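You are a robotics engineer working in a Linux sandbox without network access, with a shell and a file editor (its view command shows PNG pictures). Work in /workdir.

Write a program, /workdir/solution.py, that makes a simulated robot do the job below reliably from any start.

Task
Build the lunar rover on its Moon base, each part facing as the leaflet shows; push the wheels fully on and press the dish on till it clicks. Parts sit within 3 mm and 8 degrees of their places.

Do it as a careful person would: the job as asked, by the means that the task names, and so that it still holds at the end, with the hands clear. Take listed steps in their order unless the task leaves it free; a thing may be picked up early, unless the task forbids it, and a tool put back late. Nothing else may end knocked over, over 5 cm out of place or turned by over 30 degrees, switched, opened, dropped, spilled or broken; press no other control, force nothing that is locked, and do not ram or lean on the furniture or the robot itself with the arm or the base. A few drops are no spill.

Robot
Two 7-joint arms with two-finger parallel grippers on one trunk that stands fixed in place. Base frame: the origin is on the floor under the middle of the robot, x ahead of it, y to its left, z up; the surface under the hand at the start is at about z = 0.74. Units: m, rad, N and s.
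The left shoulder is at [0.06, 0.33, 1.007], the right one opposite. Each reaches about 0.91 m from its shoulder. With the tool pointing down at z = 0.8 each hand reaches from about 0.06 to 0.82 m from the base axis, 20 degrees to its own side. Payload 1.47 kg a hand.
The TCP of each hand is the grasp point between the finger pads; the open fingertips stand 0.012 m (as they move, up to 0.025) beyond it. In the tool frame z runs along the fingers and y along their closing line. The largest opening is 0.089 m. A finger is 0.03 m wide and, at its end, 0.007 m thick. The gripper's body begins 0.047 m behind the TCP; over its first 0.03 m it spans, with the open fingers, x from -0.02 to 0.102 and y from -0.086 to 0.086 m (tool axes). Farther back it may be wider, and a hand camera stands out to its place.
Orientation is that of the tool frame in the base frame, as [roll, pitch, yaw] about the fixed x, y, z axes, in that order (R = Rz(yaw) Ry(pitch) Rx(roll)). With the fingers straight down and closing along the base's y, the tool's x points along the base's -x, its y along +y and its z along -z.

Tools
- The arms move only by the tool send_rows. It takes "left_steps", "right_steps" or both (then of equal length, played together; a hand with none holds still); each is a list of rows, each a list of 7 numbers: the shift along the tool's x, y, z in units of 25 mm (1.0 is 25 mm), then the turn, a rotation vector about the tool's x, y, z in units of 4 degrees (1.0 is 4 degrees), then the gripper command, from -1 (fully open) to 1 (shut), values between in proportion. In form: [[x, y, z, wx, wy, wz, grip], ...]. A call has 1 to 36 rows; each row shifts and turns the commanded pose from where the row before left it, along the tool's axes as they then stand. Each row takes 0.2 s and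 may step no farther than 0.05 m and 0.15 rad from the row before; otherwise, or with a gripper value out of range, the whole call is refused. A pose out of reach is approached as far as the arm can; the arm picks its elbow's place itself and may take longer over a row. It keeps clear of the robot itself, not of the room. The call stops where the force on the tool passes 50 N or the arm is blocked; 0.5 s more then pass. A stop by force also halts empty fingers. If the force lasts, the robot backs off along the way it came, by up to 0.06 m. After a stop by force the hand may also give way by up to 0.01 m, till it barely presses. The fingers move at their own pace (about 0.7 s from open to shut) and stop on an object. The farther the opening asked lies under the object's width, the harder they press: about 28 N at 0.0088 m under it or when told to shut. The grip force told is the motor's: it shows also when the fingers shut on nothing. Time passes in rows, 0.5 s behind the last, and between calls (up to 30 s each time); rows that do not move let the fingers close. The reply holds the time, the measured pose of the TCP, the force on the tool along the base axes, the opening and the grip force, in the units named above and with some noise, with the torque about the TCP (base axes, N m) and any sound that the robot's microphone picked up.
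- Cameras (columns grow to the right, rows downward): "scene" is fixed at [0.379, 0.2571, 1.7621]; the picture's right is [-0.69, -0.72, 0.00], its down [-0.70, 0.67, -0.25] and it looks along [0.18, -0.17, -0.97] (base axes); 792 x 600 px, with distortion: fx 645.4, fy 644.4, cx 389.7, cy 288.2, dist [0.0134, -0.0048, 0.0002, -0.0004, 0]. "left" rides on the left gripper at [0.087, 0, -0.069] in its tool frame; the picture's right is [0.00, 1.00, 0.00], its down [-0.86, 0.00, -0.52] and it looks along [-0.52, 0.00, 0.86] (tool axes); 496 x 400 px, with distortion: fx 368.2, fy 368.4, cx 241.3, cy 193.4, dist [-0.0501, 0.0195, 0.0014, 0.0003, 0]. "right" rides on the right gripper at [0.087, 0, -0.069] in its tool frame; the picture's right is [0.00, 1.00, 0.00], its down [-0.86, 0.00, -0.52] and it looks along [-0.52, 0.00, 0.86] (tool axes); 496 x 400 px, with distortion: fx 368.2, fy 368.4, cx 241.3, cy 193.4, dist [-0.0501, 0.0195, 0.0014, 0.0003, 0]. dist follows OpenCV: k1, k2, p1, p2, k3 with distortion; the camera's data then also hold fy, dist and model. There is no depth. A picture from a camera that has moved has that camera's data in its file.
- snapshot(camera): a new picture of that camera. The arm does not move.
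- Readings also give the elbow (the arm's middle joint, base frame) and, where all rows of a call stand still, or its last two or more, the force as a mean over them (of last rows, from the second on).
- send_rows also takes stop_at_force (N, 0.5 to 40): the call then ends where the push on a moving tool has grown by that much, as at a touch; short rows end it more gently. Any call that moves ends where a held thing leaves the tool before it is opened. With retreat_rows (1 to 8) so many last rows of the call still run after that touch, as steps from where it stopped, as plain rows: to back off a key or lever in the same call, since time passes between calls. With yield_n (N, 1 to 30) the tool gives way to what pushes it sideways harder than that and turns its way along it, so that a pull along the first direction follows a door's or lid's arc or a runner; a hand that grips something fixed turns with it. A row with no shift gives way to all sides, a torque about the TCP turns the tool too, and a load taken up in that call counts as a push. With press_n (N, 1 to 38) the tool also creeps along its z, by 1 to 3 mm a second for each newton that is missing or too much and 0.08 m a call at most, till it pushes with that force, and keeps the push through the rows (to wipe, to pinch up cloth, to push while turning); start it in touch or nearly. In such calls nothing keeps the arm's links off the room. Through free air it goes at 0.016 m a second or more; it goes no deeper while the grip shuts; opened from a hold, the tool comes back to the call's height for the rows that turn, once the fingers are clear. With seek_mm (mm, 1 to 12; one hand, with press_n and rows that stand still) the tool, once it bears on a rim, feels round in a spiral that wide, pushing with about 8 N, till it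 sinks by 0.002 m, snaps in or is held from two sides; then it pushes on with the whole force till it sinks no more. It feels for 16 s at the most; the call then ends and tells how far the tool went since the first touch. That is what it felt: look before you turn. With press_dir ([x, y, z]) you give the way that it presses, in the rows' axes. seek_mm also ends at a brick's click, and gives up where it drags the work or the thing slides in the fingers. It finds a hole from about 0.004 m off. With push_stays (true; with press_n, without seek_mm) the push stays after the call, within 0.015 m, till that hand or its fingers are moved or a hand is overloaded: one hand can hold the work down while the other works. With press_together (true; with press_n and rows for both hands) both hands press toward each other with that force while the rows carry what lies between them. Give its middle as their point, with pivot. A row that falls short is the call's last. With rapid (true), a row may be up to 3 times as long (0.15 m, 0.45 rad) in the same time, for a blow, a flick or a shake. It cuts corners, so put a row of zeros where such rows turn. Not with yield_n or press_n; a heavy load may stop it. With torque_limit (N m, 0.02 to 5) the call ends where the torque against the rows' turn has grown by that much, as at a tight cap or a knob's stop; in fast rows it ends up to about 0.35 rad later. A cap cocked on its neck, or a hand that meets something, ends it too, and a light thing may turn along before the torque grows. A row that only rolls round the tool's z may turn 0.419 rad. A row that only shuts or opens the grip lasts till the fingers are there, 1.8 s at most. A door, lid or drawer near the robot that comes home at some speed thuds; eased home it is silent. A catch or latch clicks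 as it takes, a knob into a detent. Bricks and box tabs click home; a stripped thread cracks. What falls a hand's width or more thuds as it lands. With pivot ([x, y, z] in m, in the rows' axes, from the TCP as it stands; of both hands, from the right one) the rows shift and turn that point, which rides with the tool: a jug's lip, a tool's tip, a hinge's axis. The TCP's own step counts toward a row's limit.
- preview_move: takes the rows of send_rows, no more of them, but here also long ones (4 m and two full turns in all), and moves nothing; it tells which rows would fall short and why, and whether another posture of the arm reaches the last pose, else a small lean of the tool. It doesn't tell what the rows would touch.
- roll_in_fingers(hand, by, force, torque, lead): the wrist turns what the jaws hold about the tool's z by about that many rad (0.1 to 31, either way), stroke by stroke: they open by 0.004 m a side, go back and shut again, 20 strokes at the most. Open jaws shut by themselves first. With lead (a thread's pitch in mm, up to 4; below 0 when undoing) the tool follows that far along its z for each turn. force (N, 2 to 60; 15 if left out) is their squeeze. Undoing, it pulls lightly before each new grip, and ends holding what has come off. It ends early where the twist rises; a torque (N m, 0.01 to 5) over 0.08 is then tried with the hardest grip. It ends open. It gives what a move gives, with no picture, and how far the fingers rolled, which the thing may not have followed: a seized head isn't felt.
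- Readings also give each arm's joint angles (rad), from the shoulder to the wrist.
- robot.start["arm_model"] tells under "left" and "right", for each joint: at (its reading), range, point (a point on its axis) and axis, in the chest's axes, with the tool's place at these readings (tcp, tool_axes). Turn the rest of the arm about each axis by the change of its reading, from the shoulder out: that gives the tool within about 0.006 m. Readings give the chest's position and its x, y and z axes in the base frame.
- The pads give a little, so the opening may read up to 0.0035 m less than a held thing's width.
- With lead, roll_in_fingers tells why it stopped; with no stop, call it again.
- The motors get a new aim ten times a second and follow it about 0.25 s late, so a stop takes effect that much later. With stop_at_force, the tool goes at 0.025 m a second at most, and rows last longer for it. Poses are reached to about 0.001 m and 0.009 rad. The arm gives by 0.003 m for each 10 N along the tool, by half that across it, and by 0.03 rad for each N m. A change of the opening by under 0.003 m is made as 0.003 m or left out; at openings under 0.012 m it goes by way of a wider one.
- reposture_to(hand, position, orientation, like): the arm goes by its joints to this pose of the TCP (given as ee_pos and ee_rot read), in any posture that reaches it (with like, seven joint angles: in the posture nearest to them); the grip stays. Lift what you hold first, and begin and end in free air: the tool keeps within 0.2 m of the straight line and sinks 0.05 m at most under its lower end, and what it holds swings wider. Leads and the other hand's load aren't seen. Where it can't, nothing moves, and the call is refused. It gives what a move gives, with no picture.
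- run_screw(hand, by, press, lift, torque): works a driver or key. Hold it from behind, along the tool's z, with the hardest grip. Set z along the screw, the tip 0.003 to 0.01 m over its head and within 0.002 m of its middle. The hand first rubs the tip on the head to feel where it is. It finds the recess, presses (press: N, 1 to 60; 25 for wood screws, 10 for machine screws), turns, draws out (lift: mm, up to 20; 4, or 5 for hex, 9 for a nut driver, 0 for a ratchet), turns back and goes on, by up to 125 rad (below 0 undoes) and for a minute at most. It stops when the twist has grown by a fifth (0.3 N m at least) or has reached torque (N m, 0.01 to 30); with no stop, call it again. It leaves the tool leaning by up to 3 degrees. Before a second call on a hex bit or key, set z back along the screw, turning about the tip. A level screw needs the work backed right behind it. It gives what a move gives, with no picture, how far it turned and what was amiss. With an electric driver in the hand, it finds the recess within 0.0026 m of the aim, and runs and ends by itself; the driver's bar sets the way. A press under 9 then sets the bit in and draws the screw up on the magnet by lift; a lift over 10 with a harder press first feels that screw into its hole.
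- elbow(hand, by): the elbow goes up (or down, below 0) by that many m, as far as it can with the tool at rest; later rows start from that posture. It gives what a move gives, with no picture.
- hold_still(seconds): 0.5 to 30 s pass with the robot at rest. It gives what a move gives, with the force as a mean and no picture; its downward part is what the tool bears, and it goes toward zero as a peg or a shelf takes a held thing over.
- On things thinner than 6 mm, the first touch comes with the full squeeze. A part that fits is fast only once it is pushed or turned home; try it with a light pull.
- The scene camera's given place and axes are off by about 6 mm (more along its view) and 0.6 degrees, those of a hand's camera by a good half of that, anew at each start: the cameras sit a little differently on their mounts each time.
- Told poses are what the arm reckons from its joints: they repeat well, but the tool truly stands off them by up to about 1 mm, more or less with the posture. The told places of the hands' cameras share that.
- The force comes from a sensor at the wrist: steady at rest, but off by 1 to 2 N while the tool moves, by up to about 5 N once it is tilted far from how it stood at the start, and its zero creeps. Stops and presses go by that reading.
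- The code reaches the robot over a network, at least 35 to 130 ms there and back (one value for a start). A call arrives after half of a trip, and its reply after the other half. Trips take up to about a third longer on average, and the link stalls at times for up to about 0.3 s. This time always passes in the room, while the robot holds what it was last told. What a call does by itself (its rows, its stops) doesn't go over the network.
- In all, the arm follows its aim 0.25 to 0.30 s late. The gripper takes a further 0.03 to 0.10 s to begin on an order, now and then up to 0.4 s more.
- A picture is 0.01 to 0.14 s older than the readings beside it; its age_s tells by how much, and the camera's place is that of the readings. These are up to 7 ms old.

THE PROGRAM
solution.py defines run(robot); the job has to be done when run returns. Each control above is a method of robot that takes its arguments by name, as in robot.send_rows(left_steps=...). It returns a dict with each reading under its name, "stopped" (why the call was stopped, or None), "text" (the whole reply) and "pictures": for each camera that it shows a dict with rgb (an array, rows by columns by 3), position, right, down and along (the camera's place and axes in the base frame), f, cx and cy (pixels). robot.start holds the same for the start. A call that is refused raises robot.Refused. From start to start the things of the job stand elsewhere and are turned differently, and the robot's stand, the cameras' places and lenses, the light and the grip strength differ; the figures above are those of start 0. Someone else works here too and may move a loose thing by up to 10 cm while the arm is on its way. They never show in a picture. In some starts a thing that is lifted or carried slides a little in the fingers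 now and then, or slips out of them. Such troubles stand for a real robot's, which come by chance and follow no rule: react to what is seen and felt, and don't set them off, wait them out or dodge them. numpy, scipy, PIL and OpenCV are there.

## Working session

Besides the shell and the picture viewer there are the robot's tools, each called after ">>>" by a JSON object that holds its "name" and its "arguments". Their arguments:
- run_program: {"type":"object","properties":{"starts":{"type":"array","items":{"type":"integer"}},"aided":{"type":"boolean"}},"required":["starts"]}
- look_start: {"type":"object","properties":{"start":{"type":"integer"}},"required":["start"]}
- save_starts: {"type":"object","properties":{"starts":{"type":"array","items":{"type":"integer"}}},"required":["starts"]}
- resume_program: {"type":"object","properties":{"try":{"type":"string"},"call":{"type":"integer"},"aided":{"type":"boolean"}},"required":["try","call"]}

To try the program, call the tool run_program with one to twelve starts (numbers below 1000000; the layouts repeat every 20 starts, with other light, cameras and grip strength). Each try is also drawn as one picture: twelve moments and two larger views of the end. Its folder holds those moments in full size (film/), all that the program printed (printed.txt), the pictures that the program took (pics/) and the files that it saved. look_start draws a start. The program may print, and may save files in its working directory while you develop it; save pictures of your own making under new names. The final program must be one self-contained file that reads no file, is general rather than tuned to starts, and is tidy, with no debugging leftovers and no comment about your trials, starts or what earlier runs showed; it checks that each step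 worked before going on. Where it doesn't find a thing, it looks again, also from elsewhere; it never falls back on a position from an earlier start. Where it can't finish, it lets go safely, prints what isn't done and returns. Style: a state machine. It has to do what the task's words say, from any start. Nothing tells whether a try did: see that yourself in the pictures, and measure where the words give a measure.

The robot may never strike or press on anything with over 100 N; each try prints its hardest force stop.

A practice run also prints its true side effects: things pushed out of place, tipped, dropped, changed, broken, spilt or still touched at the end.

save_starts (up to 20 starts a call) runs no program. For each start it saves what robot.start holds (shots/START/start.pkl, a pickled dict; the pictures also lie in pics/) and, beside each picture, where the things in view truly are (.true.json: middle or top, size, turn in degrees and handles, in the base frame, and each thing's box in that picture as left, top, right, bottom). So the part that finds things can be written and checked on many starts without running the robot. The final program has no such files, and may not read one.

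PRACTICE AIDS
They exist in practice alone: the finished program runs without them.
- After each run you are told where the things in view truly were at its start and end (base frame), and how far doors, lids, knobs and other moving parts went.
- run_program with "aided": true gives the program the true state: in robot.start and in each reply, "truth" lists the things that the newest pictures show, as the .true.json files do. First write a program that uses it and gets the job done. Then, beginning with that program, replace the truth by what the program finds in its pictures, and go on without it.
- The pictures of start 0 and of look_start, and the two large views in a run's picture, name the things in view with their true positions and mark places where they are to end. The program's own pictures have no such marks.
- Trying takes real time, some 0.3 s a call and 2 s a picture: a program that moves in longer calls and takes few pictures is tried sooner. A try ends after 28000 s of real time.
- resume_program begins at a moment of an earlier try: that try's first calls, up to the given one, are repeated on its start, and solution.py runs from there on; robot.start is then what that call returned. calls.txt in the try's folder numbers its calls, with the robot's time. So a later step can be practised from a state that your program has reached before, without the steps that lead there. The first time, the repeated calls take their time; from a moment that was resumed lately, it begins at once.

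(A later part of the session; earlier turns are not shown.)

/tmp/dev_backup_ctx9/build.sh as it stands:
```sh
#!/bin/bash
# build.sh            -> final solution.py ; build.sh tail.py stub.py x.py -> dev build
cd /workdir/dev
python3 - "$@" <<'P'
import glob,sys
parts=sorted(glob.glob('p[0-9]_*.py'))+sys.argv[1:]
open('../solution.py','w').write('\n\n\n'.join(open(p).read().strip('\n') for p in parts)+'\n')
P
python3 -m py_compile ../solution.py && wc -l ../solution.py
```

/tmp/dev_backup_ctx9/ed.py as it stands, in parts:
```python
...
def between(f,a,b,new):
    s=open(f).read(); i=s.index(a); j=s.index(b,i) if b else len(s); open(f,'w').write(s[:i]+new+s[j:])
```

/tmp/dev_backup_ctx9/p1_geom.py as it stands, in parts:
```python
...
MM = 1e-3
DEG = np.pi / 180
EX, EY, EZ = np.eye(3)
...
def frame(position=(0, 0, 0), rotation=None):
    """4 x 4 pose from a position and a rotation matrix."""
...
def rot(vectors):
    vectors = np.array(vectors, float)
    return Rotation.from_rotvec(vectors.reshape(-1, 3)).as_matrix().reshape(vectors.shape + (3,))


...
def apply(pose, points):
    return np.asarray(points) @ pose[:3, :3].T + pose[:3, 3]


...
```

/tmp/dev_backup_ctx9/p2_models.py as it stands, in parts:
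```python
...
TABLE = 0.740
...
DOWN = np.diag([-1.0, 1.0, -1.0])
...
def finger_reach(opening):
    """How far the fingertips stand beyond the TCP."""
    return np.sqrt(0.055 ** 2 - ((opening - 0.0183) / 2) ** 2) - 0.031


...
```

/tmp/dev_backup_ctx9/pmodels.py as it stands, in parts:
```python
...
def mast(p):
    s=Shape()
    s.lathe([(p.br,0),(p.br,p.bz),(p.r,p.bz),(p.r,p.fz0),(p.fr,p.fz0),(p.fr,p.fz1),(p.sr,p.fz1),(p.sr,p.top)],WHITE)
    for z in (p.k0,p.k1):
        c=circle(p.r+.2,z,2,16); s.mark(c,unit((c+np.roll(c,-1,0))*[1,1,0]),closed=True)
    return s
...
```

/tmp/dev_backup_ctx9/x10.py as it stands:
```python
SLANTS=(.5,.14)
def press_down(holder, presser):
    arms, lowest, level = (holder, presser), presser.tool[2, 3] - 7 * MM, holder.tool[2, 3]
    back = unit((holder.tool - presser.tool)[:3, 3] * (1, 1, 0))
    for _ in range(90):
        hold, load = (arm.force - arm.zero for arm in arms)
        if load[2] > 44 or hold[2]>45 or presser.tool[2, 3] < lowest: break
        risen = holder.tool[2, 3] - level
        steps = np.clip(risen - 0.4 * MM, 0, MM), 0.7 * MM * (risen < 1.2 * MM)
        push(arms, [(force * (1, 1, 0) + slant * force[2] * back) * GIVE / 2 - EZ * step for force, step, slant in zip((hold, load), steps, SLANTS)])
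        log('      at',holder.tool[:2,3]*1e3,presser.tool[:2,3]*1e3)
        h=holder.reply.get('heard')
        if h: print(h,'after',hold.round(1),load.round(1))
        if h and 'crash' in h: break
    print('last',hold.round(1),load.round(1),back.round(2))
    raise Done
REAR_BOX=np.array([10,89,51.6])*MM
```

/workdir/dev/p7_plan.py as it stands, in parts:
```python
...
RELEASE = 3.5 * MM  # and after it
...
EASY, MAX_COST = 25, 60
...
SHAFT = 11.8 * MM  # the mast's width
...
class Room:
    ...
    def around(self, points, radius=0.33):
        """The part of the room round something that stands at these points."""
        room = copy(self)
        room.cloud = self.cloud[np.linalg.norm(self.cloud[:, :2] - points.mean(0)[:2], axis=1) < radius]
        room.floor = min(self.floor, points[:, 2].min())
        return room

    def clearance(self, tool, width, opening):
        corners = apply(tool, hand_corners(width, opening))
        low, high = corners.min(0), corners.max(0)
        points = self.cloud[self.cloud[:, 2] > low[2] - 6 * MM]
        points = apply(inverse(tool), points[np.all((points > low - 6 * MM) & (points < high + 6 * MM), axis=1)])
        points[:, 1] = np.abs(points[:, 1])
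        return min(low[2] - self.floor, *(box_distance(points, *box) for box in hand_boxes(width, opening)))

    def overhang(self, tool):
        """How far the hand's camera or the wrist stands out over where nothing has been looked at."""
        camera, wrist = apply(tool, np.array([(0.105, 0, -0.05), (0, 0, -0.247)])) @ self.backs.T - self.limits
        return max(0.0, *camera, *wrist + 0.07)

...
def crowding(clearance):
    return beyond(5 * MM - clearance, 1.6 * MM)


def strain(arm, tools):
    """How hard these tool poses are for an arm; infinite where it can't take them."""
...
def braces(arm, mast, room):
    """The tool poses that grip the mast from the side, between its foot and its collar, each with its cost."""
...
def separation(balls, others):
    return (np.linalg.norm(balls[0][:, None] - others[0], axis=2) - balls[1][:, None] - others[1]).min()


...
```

```bash
cd /workdir/dev && cat x10.py x9.py t_brace.py t_b2.py xr.py ed.py && cat tail.py
```

```text
def servo(arms,goals):
    reply = arms[0].robot.send_rows(**{f"{arm.name}_steps": [arm.row(arm.tool, goal)] for arm, goal in zip(arms, goals)})
    for arm in arms:
        arm.reply = reply; arm.aim = arm.tool
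    log('   push',[(a.force-a.zero).round(1).tolist() for a in arms],[(a.tool[:3,3]*1e3).round(1).tolist() for a in arms],arms[0].read('wrist_torque'),arms[0].opening,reply.get('heard') or '',reply['stopped'] or '')
    return reply.get('heard')
def press(b):
    chassis,mast,dish=b.built[0],*b.built[-2:]
    _,tools,arms=min(((*best_pair(arms,[braces(arms[0],mast,b.room(mast)),touches(arms[1],apply(dish.pose,DISH_KNOB),b.room())]),arms) for arms in (b.arms,b.arms[::-1])),key=lambda o:o[0])
    holder,presser=arms; tools=inverse(chassis.pose)@tools; print(holder.name,'holds')
    b.make_way(holder)
    holder.set_grip(SHAFT+2*SPREAD)
    off=chassis.pose@tools[0]@frame(-EZ*.05)
    print(b.travel(holder,off), b.measure_rover(holder.look()))
    off=chassis.pose@tools[0]@frame(-EZ*.05)
    print(holder.glide(off,pace=.01,stop_at_force=4)); v=holder.look(); print(b.measure_rover(v))
    p,q=locate(mast.shape,mast.pose,v,(1,1,.5,1,1,1),b.things(mast),reach=8)
    tool=chassis.pose@tools[0]; holder.zero=holder.force
    print(holder.glide(tool@frame(-EZ*.05),tool,pace=.004,stop_at_force=4)); holder.settle(tool); holder.look(); print(holder.force-holder.zero)
    holder.spread(0); holder.look(); print(holder.opening,holder.force-holder.zero)
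    presser.set_grip(0)
    print(b.travel(presser,chassis.pose@tools[1]),b.measure_rover(presser.look()),presser.touch(chassis.pose@tools[1]))
    level=shifted(holder.tool,EZ*MM); lowest=presser.tool[2,3]-7*MM; step=.7*MM
    for _ in range(90):
        load=presser.force-presser.zero
        if step>0 and (load[2]>LIMIT or presser.tool[2,3]<lowest): step=-1.5*MM
        if step<0 and load[2]<.5: break
        h=servo(arms,[holder.tool@nudge(.6*twist_of(inverse(holder.tool)@level)),shifted(presser.tool,load*(1,1,0)*GIVE/2-EZ*step)])
        if h: print(h,load)
    presser.glide(shifted(presser.tool,EZ*.03)); b.travel(presser,presser.parking)
    holder.glide(tool); holder.spread(SHAFT+2*RELEASE); holder.glide(tool@frame(-EZ*.06),pace=.01); holder.look(); b.travel(holder,holder.parking)
    b.inspect()
    raise Done
LIMIT=33
Builder.press=press
# experiment: the load at which the chassis breaks
RATIO=(0.6,3.5)
_choose=Builder.choose
def choose(b):
    b.places=[p for p in b.places if p.kind in('chassis','mast','dish')]
    return _choose(b)
Builder.choose=choose
class Done(Exception): pass
def press_down(holder, presser):
    arms, lowest = (holder, presser), presser.tool[2, 3] - 7 * MM
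    rows=[]
    for _ in range(90):
        hold, load = (arm.force - arm.zero for arm in arms)
        if load[2] > 44 or hold[2]>45 or presser.tool[2, 3] < lowest: break
        steps = np.clip((RATIO[0] * load[2] + RATIO[1] - hold[2]) * GIVE, -0.5 * MM, MM), 0.7 * MM * (hold[2] > (RATIO[0]-.1) * load[2])
        push(arms, [force * (1, 1, 0) * GIVE / 4 - EZ * step for force, step in zip((hold, load), steps)])
        h=holder.reply.get('heard')
        if h: print(h,'after',hold.round(1),load.round(1))
        if h and 'crash' in h: break
    print('last',hold.round(1),load.round(1))
    raise Done
_run=run
def run(robot):
    try: _run(robot)
    except Done: pass
from lib import *
class R:
    def __init__(s,k): s.start=start(k)
for s in (eval(sys.argv[1]) if len(sys.argv)>1 else range(20)):
    b=Builder(R(s)); T=truth(s); b.extent=np.concatenate([t.cloud for t in T])
    b.base.pose=[t for t in T if t.kind=='base'][0].pose
    if len(sys.argv)>2: b.base.pose=shifted(b.base.pose,np.array(eval(sys.argv[2])))
    for p in b.places: p.part=Thing(p.kind,b.seat(p)); p.done=True
    mast,dish=b.built[-2:]; t0=time.time(); out=[]
    for arms in (b.arms,b.arms[::-1]):
        B=braces(arms[0],mast,b.room(mast)); P=touches(arms[1],apply(dish.pose,DISH_KNOB),b.room())
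        c,tools=best_pair(arms,[B,P])
        if tools is None: out.append('%s: none (%d,%d)'%(arms[0].name,len(B),len(P))); continue
        h,p=tools
        out.append('%s: %.0f lean %.0f az %.0f (chassis %.0f) roll %.0f clr %.1f | presser lean %.0f sep %.0f'%(arms[0].name,c,np.linalg.norm(lean_of(h))/DEG,np.arctan2(-h[1,2],-h[0,2])/DEG,wrap(np.arctan2(-h[1,2],-h[0,2])-yaw_of(b.base.pose))/DEG,arms[0].posture(h)[1]/DEG,b.room(mast).clearance(h,SHAFT,SHAFT+.01)*1e3,np.linalg.norm(lean_of(p))/DEG,separation(arms[0].balls(h,1),arms[1].balls(p,1))*1e3))
    print(s,' || '.join(out),'%.0fs'%(time.time()-t0),flush=True)
from lib import *
class R:
    def __init__(s,k): s.start=start(k)
b=Builder(R(0)); b.base.pose=frame(EZ*TABLE); b.extent=np.array([[5.,5,0]])
for p in b.places: p.part=Thing(p.kind,b.seat(p)); p.done=True
mast=b.built[-2]; room=b.room(mast); room.floor=TABLE+.02
azs=list(range(-240,1,10))+[20,40,60,80,100]; print('               ',' '.join('%4d'%a for a in azs))
for lean,zg,depth in [(45,27,4),(45,27,0),(50,29.4,4),(50,29.4,0),(55,31.4,4),(55,31.4,0),(55,31.4,-2),(60,33,4),(60,33,0),(61,33.3,-2)]:
    row=[]
    for az in azs:
        axes=rot(EZ*az*DEG)@DOWN@rot(-EY*lean*DEG)
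        if axes[:2,2]@[np.cos(az*DEG),np.sin(az*DEG)]>0: axes=rot(EZ*np.pi)@axes
        tool=frame(apply(mast.pose,EZ*zg*MM)+axes[:,2]*(depth*MM-finger_reach(SHAFT)),axes)
        row.append(room.clearance(tool,SHAFT,SHAFT+.006)*1e3)
    print('%2d %5.1f %2d    '%(lean,zg,depth),' '.join('%4.1f'%r for r in row))
RESUME=('024_start335',185)
def sub(f,a,b):
    s=open(f).read(); assert s.count(a)>=1,(f,a); open(f,'w').write(s.replace(a,b))
def between(f,a,b,new):
    s=open(f).read(); i=s.index(a); j=s.index(b,i) if b else len(s); open(f,'w').write(s[:i]+new+s[j:])
# ---- dev: logging and checkpoints
import pickle,time,os,sys
np.set_printoptions(suppress=True,linewidth=220)
LOG={'views':[],'fits':[],'states':[]}; CK={}; _F=None
def log(*a):
    global _F
    _F=_F or open('dev.txt','w'); print(*a,file=_F,flush=True)
def tw(T): t=twist_of(T); return '%s %s'%((t[:3]*1e3).round(1),(t[3:]/DEG).round(1))
class Spy:
    def __init__(s,r): s.r=r; s.start=r.start; s.Refused=r.Refused; s.n=0; s.pic=0; s.last=r.start
    def __getattr__(s,k):
        f=getattr(s.r,k)
        def g(**a):
            s.n+=1
            try: r=f(**a)
            except s.Refused as e: log('   #%d REFUSED'%s.n,k,str(e)[:200]); raise
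            s.last=r
            if k=='snapshot': s.pic+=1
            if k=='hold_still' and r.get('heard'): log('   heard',r['heard'])
            if k=='reposture_to':
                h=a['hand']; j=np.array(r[h+'_joint angles']); extra={x:y for x,y in r.items() if not x.startswith(('left','right','chest')) and x not in('text','clock','pictures','truth') and not x.startswith('stop')}
                if VERBOSE or r['stopped'] or extra or abs(j[2])>.5: log('   #%d t%.1f'%(s.n,r['clock']),'repost',h[0],r[h+'_ee_pos'],'err',((np.array(r[h+'_ee_pos'])-a['position'])*1e3).round(1),j.round(2),'like',np.round(a['like'],2),r['stopped'] or '',extra or '')
            if k=='send_rows':
                h='left' if 'left_steps' in a else 'right'; o={x:y for x,y in a.items() if 'steps' not in x}
                extra={x:y for x,y in r.items() if not x.startswith(('left','right','chest')) and x not in('text','clock','pictures','truth') and not x.startswith('stop')}
                if r['stopped'] or extra or VERBOSE or 'press_n' in o or sys._getframe(3).f_code.co_name in('insert','touch','draw_back') or sys._getframe(4).f_code.co_name in('insert','draw_back'): log('   #%d t%.0f'%(s.n,r['clock']),h[0],len(a[h+'_steps']),{x:y for x,y in o.items() if x!='press_dir'} or '',r[h+'_ee_pos'],'F',r[h+'_wrist_force'],'o',r[h+'_opening'],(r['stopped'] or '').replace('the force on the tool changed by as much as was asked','force').split(';')[0][:120],extra or '')
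            return r
        return g
VERBOSE=False
_look=Arm.look
def look(s):
    v=_look(s); v.truth=s.robot.last.get('truth') or []; v.id=len(LOG['views'])
    if isinstance(v.truth,dict): v.truth=v.truth.get('things',[])
    LOG['views'].append(dict(cam=s.name,pic=s.robot.pic,tool=v.tool,opening=v.opening,eye=s.eye,truth=v.truth,focal=v.focal,centre=v.centre,dist=v.dist,clock=s.reply['clock'],joints=s.read('joint angles')))
    return v
Arm.look=look
_locate=locate
def locate(shape,pose,view,slack,others=(),**k):
    p,q=_locate(shape,pose,view,slack,others,**k)
    who=sys._getframe(1).f_code.co_name
    if who=='locate_in': who=sys._getframe(2).f_code.co_name
    if who not in QUIET:
        log('   v%d %s sup %.2f moved'%(view.id,who,q),tw(inverse(pose)@p))
        LOG['fits'].append(dict(view=view.id,who=who,shape={k:v for k,v in shape.__dict__.items() if k not in('cloud','specks')},pose=p,prior=pose,support=q,others=[(t.kind,t.pose) for t in others]))
    return p,q
QUIET=('likeness','seen_in_place','<listcomp>')
_send=Arm.send
def send(s,poses,**o):
    ok=_send(s,poses,**o)
    if not ok and not s.reply['stopped'] and not o: log('   SHORT',s.name,tw(inverse(poses[-1])@s.tool),s.read('joint angles'),s.reply['text'][-300:])
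    return ok
Arm.send=send
def dump(b):
    rs=[(a,a.robot,a.reply) for a in b.arms]
    for a,_,r in rs: a.robot=None; a.reply={k:v for k,v in r.items() if k!='pictures'}
    def enc(o,memo):
        if id(o) in memo: return ('ref',id(o))
        if type(o).__name__ in('Builder','Arm','Thing','Place','Move','Grip'):
            memo[id(o)]=1; return ('obj',id(o),type(o).__name__,{k:enc(v if k!='clutter' else v and {-99:0},memo) for k,v in o.__dict__.items()})
        if isinstance(o,Spy): return ('robot',)
        if isinstance(o,(tuple,)) and any(type(v).__name__ in('Arm','Thing','Place') for v in o): return ('list',[enc(v,memo) for v in o])
        if isinstance(o,Shape):
            for k,v in SHAPES.items():
                if v is o: return ('shape',k)
            return ('noshape',)
        if isinstance(o,list): return ('list',[enc(v,memo) for v in o])
        if isinstance(o,dict): return ('dict',{k:enc(v,memo) for k,v in o.items()})
        return ('val',o)
    d=pickle.dumps(enc(b,{}))
    for a,r,p in rs: a.robot=r; a.reply=p
    return d
def load(d,robot):
    memo={}
    def dec(e):
        if e[0]=='ref': return memo[e[1]]
        if e[0]=='shape': return SHAPES[e[1]]
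        if e[0]=='robot': return robot
        if e[0]=='noshape': return None
        if e[0]=='obj':
            o=memo[e[1]]=object.__new__(globals()[e[2]]); o.__dict__.update({k:dec(v) for k,v in e[3].items()}); return o
        if e[0]=='list': return [dec(v) for v in e[1]]
        if e[0]=='dict': return {k:dec(v) for k,v in e[1].items()}
        return e[1]
    old=dec(pickle.loads(d)); b=Builder(robot); b.__dict__.update(old.__dict__)
    for a in b.arms: a.robot=robot
    return b
RESUME=None; STOP=None; HOOK=None
def run(robot):
    spy=Spy(robot); t0=time.time()
    if RESUME:
        name,d=pickle.load(open('/workdir/runs/%s/ck.pkl'%RESUME[0],'rb'))[RESUME[1]]
        b=load(d,spy); state=getattr(b,name); spy.n=RESUME[1]
    else: b=Builder(spy); state=b.survey
    try:
        if HOOK: state=HOOK(b,state)
        while state:
            n=state.__name__
            try: CK[spy.n]=(n,dump(b))
            except Exception as e: log('dump failed',e)
            if STOP and STOP(b,n): break
            m=b.move; extra=''
            if n=='approach': extra='%s %s cost %.1f w%.0f lean %.0f/%.0f roll %.0f/%.0f'%(m.arm.name,(m.thing.pose[:3,3]*1e3).round(),m.cost,m.grip.width*1e3,*[np.linalg.norm(lean_of(p@m.grip.pose))/DEG for p in(m.start,m.end)],*[m.arm.posture(p@m.grip.pose)[1]/DEG for p in(m.start,m.end)])
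            if n=='release': extra='off '+tw(inverse(b.tool_for(0)@b.held)@m.arm.tool@b.held)
            log('#%d t%.0f r%.0f'%(spy.n,spy.last.get('clock',0) or 0,time.time()-t0),n.upper(),b.place.kind if b.place else '',extra)
            try: state=state()
            except robot.Refused as refusal:
                again=b.survey if b.held is None else b.put_aside
                state=None if state==b.finish else b.setback(f"refused: {refusal}",again)
            if n=='survey': log('   base',tw(b.base.pose),' '.join('%s(%.0f,%.0f,%.0f)%s'%(t.kind[:4],*t.middle*1e3,'' if upright(t) else '!') for t in b.loose))
    finally:
        pickle.dump(LOG,open('log.pkl','wb')); pickle.dump(CK,open('ck.pkl','wb'))
        print('real %.0f s, calls %d, pics %d'%(time.time()-t0,spy.n,spy.pic))

_sb=Builder.setback
def setback(b,reason,state):
    log('!! SETBACK',reason); return _sb(b,reason,state)
Builder.setback=setback
_error=Builder.error
def error(b,place,pose):
    e=_error(b,place,pose)
    if sys._getframe(1).f_code.co_name=='judge': log('   judge',place.kind,'short %.1f aside %.1f turn %.1f sup %.2f'%(e[0]*1e3,e[1]*1e3,e[2]/DEG,LOG['fits'][-1]['support']))
    return e
Builder.error=error

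_cl=closer_look
def closer_look(thing,view,others):
    p,q=_cl(thing,view,others); log('   v%d closer %s score %.2f moved'%(view.id,thing.kind,q),tw(inverse(thing.pose)@p))
    LOG['fits'].append(dict(view=view.id,who='closer',shape={k:v for k,v in thing.shape.__dict__.items() if k not in('cloud','specks')},pose=p,prior=thing.pose,support=q,others=[(t.kind,t.pose) for t in others]))
    return p,q
_sip=seen_in_place
def seen_in_place(thing,views,others):
    p,q=_sip(thing,views,others)
    for v in views: LOG['fits'].append(dict(view=v.id,who='inplace',shape={k:v for k,v in thing.shape.__dict__.items() if k not in('cloud','specks')},pose=p,prior=thing.pose,support=q,others=[(t.kind,t.pose) for t in others]))
    return p,q
_push=push
def push(arms,shifts,rows=1):
    c=_push(arms,shifts,rows); log('   push',[(a.force-a.zero).round(1).tolist() for a in arms],[round(a.tool[2,3]*1e3,1) for a in arms],arms[0].reply.get('heard') or '',arms[0].reply['stopped'] or ''); return c
```

```bash
cd /workdir/dev && cat p1_geom.py | sed -n 1,110p; sed -n 95,244p p2_models.py
```

```text
from collections import Counter
from copy import copy
from dataclasses import dataclass
from functools import cached_property, lru_cache
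from itertools import product

import cv2
import numpy as np
from numpy.linalg import inv as inverse
from scipy.spatial import ConvexHull
from scipy.spatial.transform import Rotation

MM = 1e-3
DEG = np.pi / 180
EX, EY, EZ = np.eye(3)


# ---------------------------------------------------------------- poses

def frame(position=(0, 0, 0), rotation=None):
    """4 x 4 pose from a position and a rotation matrix."""
    pose = np.eye(4)
    pose[:3, 3] = position
    if rotation is not None:
        pose[:3, :3] = rotation
    return pose


def rot(vectors):
    vectors = np.array(vectors, float)
    return Rotation.from_rotvec(vectors.reshape(-1, 3)).as_matrix().reshape(vectors.shape + (3,))


def rotvec(matrix):
    return Rotation.from_matrix(matrix[:3, :3]).as_rotvec()


def planar(x, y, z, yaw=0.0):
    return frame((x, y, z), rot(EZ * yaw))


def shifted(pose, shift):
    return frame(pose[:3, 3] + shift, pose[:3, :3])


def apply(pose, points):
    return np.asarray(points) @ pose[:3, :3].T + pose[:3, 3]


def nudge(twist):
    """Pose from a shift and a rotation vector."""
    return frame(twist[:3], rot(twist[3:]))


def twist_of(pose):
    return np.r_[pose[:3, 3], rotvec(pose)]


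def gap_between(pose, other):
    """How far apart two poses are: in m and in rad."""
    twist = twist_of(inverse(pose) @ other)
    return np.linalg.norm(twist[:3]), np.linalg.norm(twist[3:])


def yaw_of(pose):
    return float(np.arctan2(pose[1, 0], pose[0, 0]))


def wrap(angle, period=2 * np.pi):
    return (angle + period / 2) % period - period / 2


def unit(vectors):
    return vectors / np.maximum(np.linalg.norm(vectors, axis=-1, keepdims=True), 1e-12)


# ---------------------------------------------------------------- shapes

WHITE, GREY, BLACK, ORANGE, BLUE, GOLD = range(6)


class Shape:
    """A part's surface, given in mm and kept in m: triangles that hide things, edges that show."""

    def __init__(self):
        self.tris = np.zeros((0, 3, 3))
        self.tri_paint = np.zeros(0, int)
        self.ends = np.zeros((0, 2, 3))
        self.normals = np.zeros((0, 2, 3))
        self.crease = np.zeros(0)
        self.outline = np.zeros(0)
        self.decals = []

    def _edges(self, start, end, normal_a, normal_b, crease, outline):
        count = len(start)
        self.ends = np.r_[self.ends, np.stack([start, end], 1)]
        self.normals = np.r_[self.normals, np.stack([normal_a, normal_b], 1)]
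        self.crease = np.r_[self.crease, np.broadcast_to(crease, count)]
        self.outline = np.r_[self.outline, np.broadcast_to(outline, count)]

    def loft(self, rings, paint, crease=0.5, outline=1.0):
        """A solid through rings of equally many points; crease and outline weigh its edges."""
        a = np.array(rings, float) * MM
        b = np.roll(a, -1, 1)
        centres = np.broadcast_to(a.mean(1, keepdims=True), a.shape)
        tris = np.concatenate([np.stack(corners, -2).reshape(-1, 3, 3) for corners in (
            (a[:-1], b[:-1], b[1:]), (a[:-1], b[1:], a[1:]),
            (centres[0], b[0], a[0]), (centres[-1], a[-1], b[-1]))])
        if np.linalg.det(tris).sum() < 0:
            return self.loft(np.array(rings)[:, ::-1], paint, crease, outline)
        shape.mark(ring, unit((ring + np.roll(ring, -1, 0)) * (1, 1, 0)), 1.5, closed=True)
    return shape


def dish_shape():
    shape = Shape().lathe([(8.9, 0), (8.9, 11)], GREY)
    shape.lathe([(8.9, 11), (17.4, 12), (27, 18.1), (27, 20.8), (17.4, 14.5), (6, 11.9)], GOLD, sides=36, crease=0.3)
    return shape.lathe([(6, 11.9), (6, 32.6)], GREY)


SHAPES = {"base": base_shape(), "chassis": chassis_shape(), "wheel": wheel_shape(), "fender": fender_shape(),
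          "seat": seat_shape(), "console": console_shape(), "camera": camera_shape(), "mast": mast_shape(),
          "dish": dish_shape()}
ROUND = {"wheel": EX, "mast": EZ, "dish": EZ}
TABLE = 0.740
FLOORS = (TABLE, TABLE + 4 * MM)  # the table's top and the trays' floor


@lru_cache(None)
def symmetries(kind):
    """The turns that leave a part looking as before."""
    if kind not in ROUND:
        return np.eye(4)[None]
    return np.array([frame(rotation=rot(EZ * flip * DEG) @ rot(ROUND[kind] * angle * DEG))
                     for flip in ((0, 180) if kind == "wheel" else (0,)) for angle in range(0, 360, 15)])


def squared(kind, pose):
    """The same pose, but for a round part spun about its axis so that its y is level."""
    if kind not in ROUND or abs(pose[2, :3] @ ROUND[kind]) > 0.999:
        return pose
    angle = np.arctan2(-pose[2, 1], pose[2, :3] @ np.cross(ROUND[kind], EY))
    return pose @ frame(rotation=rot(ROUND[kind] * angle))


def levelling(up):
    """A turn that brings this direction straight up."""
    return Rotation.align_vectors([EZ, EX], [up, EX + 0.01 * EY], [1e6, 1])[0].as_matrix()


@lru_cache(None)
def rests(kind):
    """The ways that a part can lie on a level top, upright first: poses that put its weight over the origin."""
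    tris = SHAPES[kind].tris
    volumes = np.linalg.det(tris)
    weight = 1.15 * volumes @ tris.sum(1) / (4 * volumes.sum())  # the socket at the origin is hollow
    planes = ConvexHull(tris.reshape(-1, 3)).equations
    downs, heights = planes[:, :3], -planes[:, :3] @ weight - planes[:, 3]
    stable = ((weight + heights[:, None] * downs) @ downs.T + planes[:, 3]).max(1) < 0.02 * MM
    found = []
    for k in sorted(np.flatnonzero(stable), key=lambda k: downs[k, 2]):
        if all((symmetries(kind)[:, :3, :3] @ downs[k] @ pose[2, :3]).min() > -np.cos(12 * DEG) for pose in found):
            axes = levelling(-downs[k])
            found.append(squared(kind, frame(EZ * heights[k] - axes @ weight, axes)))
    return found[:1] if kind in ("base", "chassis") else found


@lru_cache(None)
def attitudes(kind):
    """Tilts near enough together for all the ways that a part can lie against things: poses that stand on z = 0."""
    count, found = (420 if kind == "chassis" else 110), []
    for k in range(36 if kind == "chassis" else count):
        height = 1 - 2 * k / (count - 1)
        up = np.r_[np.sqrt(1 - height ** 2) * np.array([np.cos(2.39996 * k), np.sin(2.39996 * k)]), height]
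        if all((symmetries(kind)[:, :3, :3] @ up @ pose[2, :3]).max() < 1 - 3 / count for pose in found):
            found.append(squared(kind, frame(-EZ * (SHAPES[kind].cloud @ up).min(), levelling(up))))
    return found


@dataclass(eq=False)
class Thing:
    kind: str
    pose: np.ndarray
    shape: Shape = None

    def __post_init__(self):
        self.shape = self.shape or SHAPES[self.kind]

    @property
    def cloud(self):
        return apply(self.pose, self.shape.cloud)

    @property
    def middle(self):
        return apply(self.pose, self.shape.middle)


@dataclass(eq=False)
class Place:
    """Where a part belongs on its host, the way that it goes on there, and how far."""
    kind: str
    host: str
    pose: np.ndarray
    way: np.ndarray
    depth: float
    part: Thing = None
    done: bool = False


SAG = {"fender": frame((0.3 * MM, 0, 0.55 * MM), rot(EY * 4.5 * DEG))}  # a fender's weight leans it on its stud


def leaflet():
    """The places in the leaflet's order."""
    def stud(kind, x, y, yaw=0.0):
        return Place(kind, "chassis", planar(x * MM, y * MM, 33.7 * MM, yaw), -EZ, 10.4 * MM)

    corners = [(side, y) for side in (-1, 1) for y in (-68, 68)]
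    return [Place("chassis", "base", frame(EZ * 15.5 * MM), -EZ, 16 * MM),
            *(Place("wheel", "chassis", frame(np.array([54.5 * side, y, 30]) * MM), -side * EX, 20.4 * MM)
              for side, y in corners),
            *(stud("fender", 33 * side, y, np.pi * (side < 0)) for side, y in corners),
            stud("seat", -21, 22), stud("seat", 21, 22), stud("console", 0, -20),
            stud("camera", 24, -103), stud("mast", -24, -103),
            Place("dish", "mast", frame(EZ * 58 * MM), -EZ, 7.2 * MM)]


# ---------------------------------------------------------------- the hand

OPEN, EMPTY = 0.0887, 0.002
DOWN = np.diag([-1.0, 1.0, -1.0])
CAMERA_PITCH = 31.1 * DEG
MOUNT = frame((0.087, 0, -0.069), rot(-EY * CAMERA_PITCH) @ rot(EZ * np.pi / 2))


def finger_reach(opening):
    """How far the fingertips stand beyond the TCP."""
    return np.sqrt(0.055 ** 2 - ((opening - 0.0183) / 2) ** 2) - 0.031


@lru_cache(16)
def fingers_shape(opening):
    """Both fingers in the tool's axes, a little larger than they are."""
    tip, inner = finger_reach(opening) / MM, opening / 2 / MM
    shape = Shape()
    for side in (-1, 1):
        shape.box((-16.5, 16.5), (side * (inner - 0.4), side * (inner + 8.5)), (tip - 42, tip + 1), BLACK)
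        shape.box((-11, 11), (side * (inner + 1), side * (inner + 18)), (tip - 75, tip - 9), BLACK)
    return shape


def finger_marks(opening):
    """The fingers' edges that the hand's camera sees against the room."""
    tip, inner = finger_reach(opening) / MM - 0.35, opening / 2 / MM
    shape = Shape()
    for side in (-1, 1):
        pad, joint, back = (side * (inner + y) for y in (0.1, 2, 7.66))
        shape.mark([(-14.3, pad, tip - 27), (-14.3, pad, tip + 0.1), (14.3, pad, tip + 0.1)], -side * EY)
        shape.mark([(15.4, joint, tip - 0.1), (15.4, back, tip - 0.1), (15.4, back, tip - 11)], EX)
    return shape
```

```bash
cd /workdir && cat runs/031*/printed.txt | head -30; ls runs | tail -5; grep -n "push\|repost\|#" runs/031*/dev.txt | head -90 | cut -c1-200
```

```text
right holds
True False
True
True
True
[0.1 0.3 0.4]
0.0119 [0. 0. 0.]
True True True
snap [-1.4  0.2 24.7]
real 161 s, calls 300, pics 8
027_start335
028_start335
029_start335
030_start335
031_start335
1:#185 t234 r0 PRESS dish 
6:   #210 t267 l 4 {'stop_at_force': 2} [0.4284, 0.0979, 0.9095] F [-0.4, 0.6, 1.5] o 0.0 stopped in row 4 (left hand): force 
7:   push [[0.1, -0.2, -0.1], [-0.6, 0.4, 2.2]] [[433.2, 70.6, 830.3], [428.4, 97.8, 909.2]] [ 0.1   0.02 -0.02] 0.0119  
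8:   push [[0.8, -0.6, -1.5], [-0.5, 0.6, 3.3]] [[433.2, 70.4, 830.5], [428.5, 97.6, 909.4]] [0.13 0.06 0.02] 0.0119  
9:   push [[1.2, -0.2, -4.0], [-1.5, 0.3, 5.4]] [[433.2, 70.3, 830.9], [428.7, 97.8, 909.7]] [ 0.    0.06 -0.04] 0.0119  
10:   push [[0.9, -1.2, -5.7], [-0.7, 0.8, 6.6]] [[433.1, 71.3, 831.1], [428.6, 97.5, 910.0]] [ 0.04  0.03 -0.01] 0.0119  
11:   push [[1.1, -0.9, -6.9], [-0.8, 0.1, 7.7]] [[433.2, 71.3, 831.3], [428.9, 97.2, 910.2]] [-0.05  0.04 -0.01] 0.0119  
12:   push [[1.8, -0.3, -7.8], [-1.9, 0.4, 9.4]] [[433.3, 71.0, 831.2], [428.9, 96.7, 910.1]] [-0.05  0.1   0.  ] 0.0119  
13:   push [[1.9, 0.6, -8.8], [-2.3, -0.1, 10.1]] [[433.1, 70.5, 830.7], [428.7, 96.5, 909.5]] [-0.12  0.1  -0.04] 0.0119  
14:   push [[1.2, -0.3, -10.0], [-1.4, 0.7, 11.5]] [[432.8, 70.9, 831.0], [428.6, 96.7, 909.9]] [-0.1   0.06 -0.02] 0.0119  
15:   push [[1.4, -0.3, -10.9], [-1.8, 0.5, 12.2]] [[433.2, 70.2, 831.5], [428.3, 96.5, 910.3]] [-0.13  0.05 -0.08] 0.0119  
16:   push [[1.5, -0.8, -12.3], [-1.8, 0.8, 13.8]] [[433.2, 70.6, 831.2], [428.5, 96.6, 910.0]] [-0.13  0.07 -0.02] 0.0119  
17:   push [[1.8, -0.9, -12.8], [-2.1, 1.0, 14.1]] [[433.0, 70.6, 831.6], [428.6, 96.6, 910.1]] [-0.12  0.07 -0.04] 0.0119  
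18:   push [[1.3, -0.9, -13.5], [-1.3, 0.7, 15.1]] [[432.7, 70.5, 831.1], [428.3, 96.6, 909.5]] [-0.16  0.02 -0.05] 0.0119  
19:   push [[0.5, -0.8, -14.1], [-0.8, 0.3, 14.8]] [[432.9, 70.7, 831.3], [428.5, 96.3, 909.7]] [-0.15  0.01 -0.02] 0.0119  
20:   push [[1.2, -0.6, -14.8], [-1.2, 0.0, 16.5]] [[432.8, 71.1, 830.7], [428.5, 96.5, 909.3]] [-0.15  0.04  0.  ] 0.0119  
21:   push [[0.8, -1.4, -15.0], [-1.4, 1.0, 17.2]] [[432.9, 71.2, 830.8], [428.4, 96.8, 909.1]] [-0.1   0.06 -0.02] 0.0119  
22:   push [[0.7, -0.9, -16.6], [-1.0, 0.4, 18.9]] [[432.5, 70.6, 831.0], [428.2, 96.3, 909.2]] [-0.18  0.   -0.04] 0.0119  
23:   push [[0.1, -0.4, -17.4], [-0.1, -0.1, 19.2]] [[433.1, 70.6, 830.8], [428.8, 96.1, 909.0]] [-0.18 -0.04  0.  ] 0.0119  
24:   push [[0.7, -0.7, -17.9], [-0.8, 0.2, 20.1]] [[433.0, 70.6, 831.0], [428.9, 95.9, 909.2]] [-0.22  0.01 -0.01] 0.0119  
25:   push [[0.9, -0.8, -19.4], [-1.5, 0.4, 21.3]] [[433.2, 70.4, 830.8], [428.9, 95.7, 908.7]] [-0.17  0.06 -0.01] 0.0119  
26:   push [[1.1, -0.3, -20.1], [-0.9, -0.2, 21.8]] [[433.0, 70.6, 831.3], [428.4, 95.6, 908.8]] [-0.25  0.01  0.02] 0.0119  
27:   push [[1.1, 0.5, -20.5], [-1.9, -0.3, 23.0]] [[432.9, 70.6, 831.0], [428.4, 95.8, 908.1]] [-0.28  0.06 -0.03] 0.0119  
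28:   push [[1.4, 0.4, -20.8], [-1.8, -0.4, 22.9]] [[432.9, 70.6, 831.0], [428.4, 95.8, 908.1]] [-0.26  0.08  0.  ] 0.0119  
29:   push [[0.7, -0.2, -22.7], [-1.4, 0.1, 24.8]] [[432.9, 70.5, 830.9], [428.2, 95.8, 907.8]] [-0.25  0.03 -0.02] 0.0119  
30:   push [[0.9, -0.5, -22.7], [-1.4, 0.2, 24.7]] [[432.9, 70.5, 830.9], [428.2, 95.8, 907.8]] [-0.24  0.01 -0.03] 0.0119  
31:   #235 t288 l 1  [0.428, 0.096, 0.9071] F [-2.1, 1.1, 25.8] o 0.0  {'heard': 'snap'}
32:   push [[1.1, -1.0, -22.9], [-2.1, 1.0, 25.7]] [[432.9, 70.7, 830.9], [428.0, 96.0, 907.1]] [-0.26  0.08  0.01] 0.0119 snap 
33:   push [[1.5, -0.9, -24.7], [-3.1, 1.2, 27.9]] [[433.1, 70.4, 831.1], [428.0, 95.6, 907.3]] [-0.25  0.11 -0.05] 0.0119  
34:   push [[1.7, -1.3, -24.8], [-2.9, 1.2, 27.4]] [[433.1, 70.5, 831.1], [427.9, 95.6, 907.2]] [-0.27  0.08 -0.03] 0.0119  
35:   push [[1.0, -1.4, -25.3], [-2.8, 1.8, 28.1]] [[432.5, 70.5, 830.6], [427.1, 95.8, 906.6]] [-0.27  0.09 -0.01] 0.0119  
36:   push [[0.3, -1.7, -25.8], [-1.8, 1.9, 28.7]] [[432.6, 70.5, 830.6], [427.0, 95.9, 906.7]] [-0.26  0.06  0.01] 0.0119  
37:   push [[1.3, -0.9, -27.7], [-1.6, 0.6, 29.9]] [[432.7, 70.5, 830.9], [427.3, 95.8, 906.8]] [-0.36  0.01  0.02] 0.0119  
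38:   push [[1.1, -0.8, -28.1], [-1.4, 0.6, 29.9]] [[432.8, 70.5, 831.0], [427.4, 95.9, 906.9]] [-0.34 -0.01  0.  ] 0.0119  
39:   push [[0.8, -0.8, -28.1], [-1.8, 0.5, 31.1]] [[432.7, 70.5, 830.9], [426.9, 95.6, 906.8]] [-0.37  0.   -0.05] 0.0119  
40:   push [[0.6, -1.2, -29.5], [-2.0, 1.2, 33.0]] [[432.9, 70.4, 831.0], [427.5, 95.3, 906.7]] [-0.28  0.07  0.02] 0.0119  
41:   push [[0.0, -1.8, -29.4], [-2.2, 0.7, 34.0]] [[432.8, 70.7, 830.7], [427.4, 95.6, 906.4]] [-0.4   0.05  0.01] 0.0119  
42:   push [[0.2, -1.2, -29.6], [-0.4, 0.2, 31.6]] [[433.0, 70.6, 831.2], [426.8, 95.2, 907.2]] [-0.36 -0.04  0.05] 0.0119  
43:   push [[-0.2, -1.3, -29.3], [-0.1, -0.6, 30.2]] [[433.1, 70.9, 832.3], [427.0, 95.4, 907.8]] [-0.38 -0.06  0.03] 0.0119  
44:   push [[-1.5, -1.8, -28.2], [1.6, 0.3, 27.8]] [[433.2, 70.7, 833.2], [427.0, 95.4, 908.4]] [-0.35 -0.17  0.04] 0.0119  
45:   push [[-2.4, -2.5, -24.6], [1.9, -0.8, 24.4]] [[433.3, 70.9, 833.1], [427.1, 95.7, 908.2]] [-0.42 -0.14  0.07] 0.0119  
46:   push [[-2.3, -3.2, -24.6], [1.5, 0.3, 23.7]] [[433.1, 71.0, 833.3], [426.8, 96.2, 908.4]] [-0.33 -0.12  0.05] 0.0119  
47:   push [[-2.9, -3.8, -22.0], [1.8, -0.2, 21.3]] [[433.4, 71.1, 833.6], [426.9, 96.7, 908.7]] [-0.37 -0.1   0.08] 0.0119  
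48:   push [[-3.8, -3.3, -18.7], [4.1, -1.1, 18.1]] [[433.4, 71.3, 833.4], [427.1, 97.2, 908.6]] [-0.4  -0.32  0.04] 0.0119  
49:   push [[-4.0, -3.6, -17.2], [2.6, -0.3, 16.9]] [[433.5, 71.4, 833.4], [427.4, 97.5, 908.6]] [-0.3  -0.13  0.11] 0.0119  
50:   push [[-3.3, -2.9, -15.3], [3.1, 0.1, 14.4]] [[433.3, 71.4, 833.6], [427.2, 97.7, 908.8]] [-0.2  -0.18  0.09] 0.0119  
51:   push [[-3.4, -3.8, -12.1], [2.8, -0.1, 12.5]] [[433.4, 71.5, 833.5], [427.4, 98.0, 908.9]] [-0.19 -0.08  0.13] 0.0119  
52:   push [[-4.1, -2.7, -10.5], [3.0, -0.3, 9.9]] [[433.1, 71.7, 833.6], [426.9, 98.6, 909.0]] [-0.18 -0.15  0.09] 0.0119  
53:   push [[-3.7, -1.5, -8.6], [3.3, -1.8, 7.7]] [[433.6, 71.8, 834.2], [427.2, 98.6, 909.4]] [-0.23 -0.17  0.07] 0.0119  
54:   push [[-5.1, -2.9, -5.5], [3.0, -0.3, 6.3]] [[433.4, 71.9, 833.9], [427.0, 98.9, 909.2]] [-0.09 -0.07  0.1 ] 0.0119  
55:   push [[-4.4, -1.6, -3.6], [1.5, -0.7, 4.2]] [[433.5, 71.9, 833.8], [426.5, 99.4, 909.3]] [-0.06  0.05  0.12] 0.0119  
56:   push [[-5.3, -2.6, -0.4], [1.0, 1.1, 1.9]] [[433.9, 71.6, 833.8], [425.7, 99.7, 909.0]] [0.09 0.14 0.11] 0.0119  
57:   push [[-3.7, -0.9, 0.1], [-0.2, -0.3, 0.2]] [[433.6, 71.6, 833.7], [425.3, 99.7, 909.4]] [0.11 0.19 0.08] 0.0119  
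```

```bash
cd /workdir/dev && python3 - <<'E'
from ed import *
between('p7_plan.py','def braces(','def separation(','''def braces(arm, mast, room):
    """The tool poses that grip the mast from the side, between its foot and its collar, each with its cost."""
    room, found = room.around(mast.cloud), []
    room.floor = TABLE + 0.025  # the pegs in the trays
    for spin, (lean, height), depth in product(range(0, 360, 10), ((55, 31.4), (60, 33)), (4, 0, -2)):
        axes = rot(EZ * spin * DEG) @ DOWN @ rot(-EY * lean * DEG)
        tool = frame(apply(mast.pose, EZ * height * MM) + axes[:, 2] * (depth * MM - finger_reach(SHAFT)), axes)
        clear = room.clearance(tool, SHAFT, SHAFT + 2 * RELEASE)
        cost = strain(arm, tool[None])[0] + room.overhang(tool) / 0.004 + crowding(clear) + (4 - depth) / 2
        if cost < MAX_COST and clear > MM:
            found.append((cost, tool))
    return found


''')
E
sed -i 's/SHAFT+.01)/SHAFT+.007)/' t_brace.py; ./build.sh tail.py; cat lib.py | head -20; python3 t_brace.py
```

```text
2313 ../solution.py
import pickle,json,glob,sys,os,time
_here=os.path.dirname(os.path.abspath(__file__))
for _f in sorted(glob.glob(_here+'/p[0-9]_*.py')): exec(compile(open(_f).read(),_f,'exec'))
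np.set_printoptions(suppress=True,linewidth=200)
def start(s): return pickle.load(open(f'/workdir/shots/{s}/start.pkl','rb'))
def from_truth(o):
    k=[k for k in ('base','chassis','wheel','fender','seat','console','camera','mast','dish') if k in o['name']]
    if not k: return None
    k=k[0]; c=o['centre']; z=o['foot_top_z'][0]
    if k=='wheel': return Thing(k,planar(c[0],c[1],z+.0267,o['yaw']*DEG))
    off={'chassis':(0,7.5,0),'fender':(-12.8,0,0),'camera':(0,3.6,0)}.get(k,(0,0,0))
    return Thing(k,planar(c[0],c[1],z,o.get('yaw',0)*DEG)@frame(np.array(off)*MM))
def truth(s):
    seen={}
    for f in glob.glob(f'/workdir/shots/{s}/pics/*.true.json'):
        for o in json.load(open(f))['things']: seen[(o['name'],tuple(o['centre']))]=o
    out=[t for t in map(from_truth,seen.values()) if t]
    f=[t for t in out if t.kind=='fender']; fy=np.median([yaw_of(t.pose) for t in f])
    for t in out:
        if t.kind=='wheel': t.pose=planar(*t.pose[:3,3],fy)
0 left: 25 lean 55 az 70 (chassis -114) roll 240 clr 1.6 | presser lean 20 sep 40 || right: none (0,120) 1s
1 left: 21 lean 55 az -180 (chassis -75) roll 42 clr 1.7 | presser lean 10 sep 45 || right: 21 lean 55 az -180 (chassis -75) roll 59 clr 1.7 | presser lean 10 sep 45 1s
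2 left: 24 lean 55 az -180 (chassis 167) roll 54 clr 1.3 | presser lean 10 sep 45 || right: 22 lean 55 az -80 (chassis -93) roll 270 clr 1.5 | presser lean 10 sep 45 1s
3 left: 25 lean 55 az 90 (chassis -174) roll 249 clr 1.5 | presser lean 0 sep 40 || right: 24 lean 55 az -100 (chassis -4) roll 334 clr 1.6 | presser lean 10 sep 45 1s
4 left: 22 lean 55 az -160 (chassis -58) roll 68 clr 1.5 | presser lean 10 sep 45 || right: 22 lean 55 az -180 (chassis -78) roll 60 clr 1.5 | presser lean 10 sep 45 1s
5 left: none (0,16) || right: 27 lean 55 az -110 (chassis 171) roll 311 clr 1.6 | presser lean 20 sep 40 1s
6 left: 24 lean 55 az 100 (chassis -5) roll 297 clr 1.4 | presser lean 10 sep 45 || right: 24 lean 55 az -80 (chassis 175) roll 270 clr 1.5 | presser lean 10 sep 45 1s
7 left: none (0,90) || right: 25 lean 55 az -90 (chassis -152) roll 280 clr 1.5 | presser lean 20 sep 40 1s
8 left: 28 lean 55 az 110 (chassis -3) roll 296 clr 1.5 | presser lean 20 sep 41 || right: 25 lean 55 az -80 (chassis 167) roll 279 clr 1.3 | presser lean 10 sep 45 1s
9 left: 25 lean 55 az 70 (chassis -138) roll 250 clr 1.5 | presser lean 20 sep 40 || right: 25 lean 55 az -160 (chassis -8) roll 23 clr 1.2 | presser lean 10 sep 45 1s
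10 left: 29 lean 55 az 90 (chassis 171) roll 295 clr 1.6 | presser lean 10 sep 41 || right: 29 lean 55 az -90 (chassis -9) roll 299 clr 1.0 | presser lean 10 sep 41 1s
11 left: 26 lean 55 az 70 (chassis -176) roll 239 clr 1.5 | presser lean 10 sep 41 || right: 55 lean 55 az -120 (chassis -6) roll 3 clr 1.3 | presser lean 10 sep 40 1s
12 left: none (2,120) || right: 23 lean 55 az -100 (chassis -157) roll 289 clr 1.3 | presser lean 10 sep 45 1s
13 left: 24 lean 55 az 100 (chassis -179) roll 297 clr 1.5 | presser lean 10 sep 45 || right: 24 lean 55 az 140 (chassis -139) roll 112 clr 1.6 | presser lean 10 sep 45 1s
14 left: 24 lean 55 az 100 (chassis -7) roll 298 clr 1.3 | presser lean 10 sep 45 || right: 26 lean 55 az -80 (chassis 173) roll 267 clr 1.5 | presser lean 10 sep 40 1s
15 left: 22 lean 55 az 100 (chassis -156) roll 289 clr 1.3 | presser lean 10 sep 45 || right: 22 lean 55 az 140 (chassis -116) roll 112 clr 1.6 | presser lean 10 sep 45 1s
16 left: 22 lean 55 az 120 (chassis -154) roll 340 clr 1.5 | presser lean 10 sep 45 || right: 25 lean 55 az -90 (chassis -4) roll 285 clr 1.6 | presser lean 0 sep 40 1s
17 left: 21 lean 55 az -180 (chassis -116) roll 49 clr 1.6 | presser lean 10 sep 45 || right: 21 lean 55 az -180 (chassis -116) roll 46 clr 1.6 | presser lean 10 sep 45 1s
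18 left: 24 lean 55 az 100 (chassis 178) roll 300 clr 1.3 | presser lean 10 sep 45 || right: 24 lean 55 az -120 (chassis -42) roll 341 clr 1.5 | presser lean 10 sep 45 1s
19 left: 26 lean 55 az 80 (chassis -170) roll 258 clr 1.1 | presser lean 10 sep 45 || right: none (0,120) 1s
```

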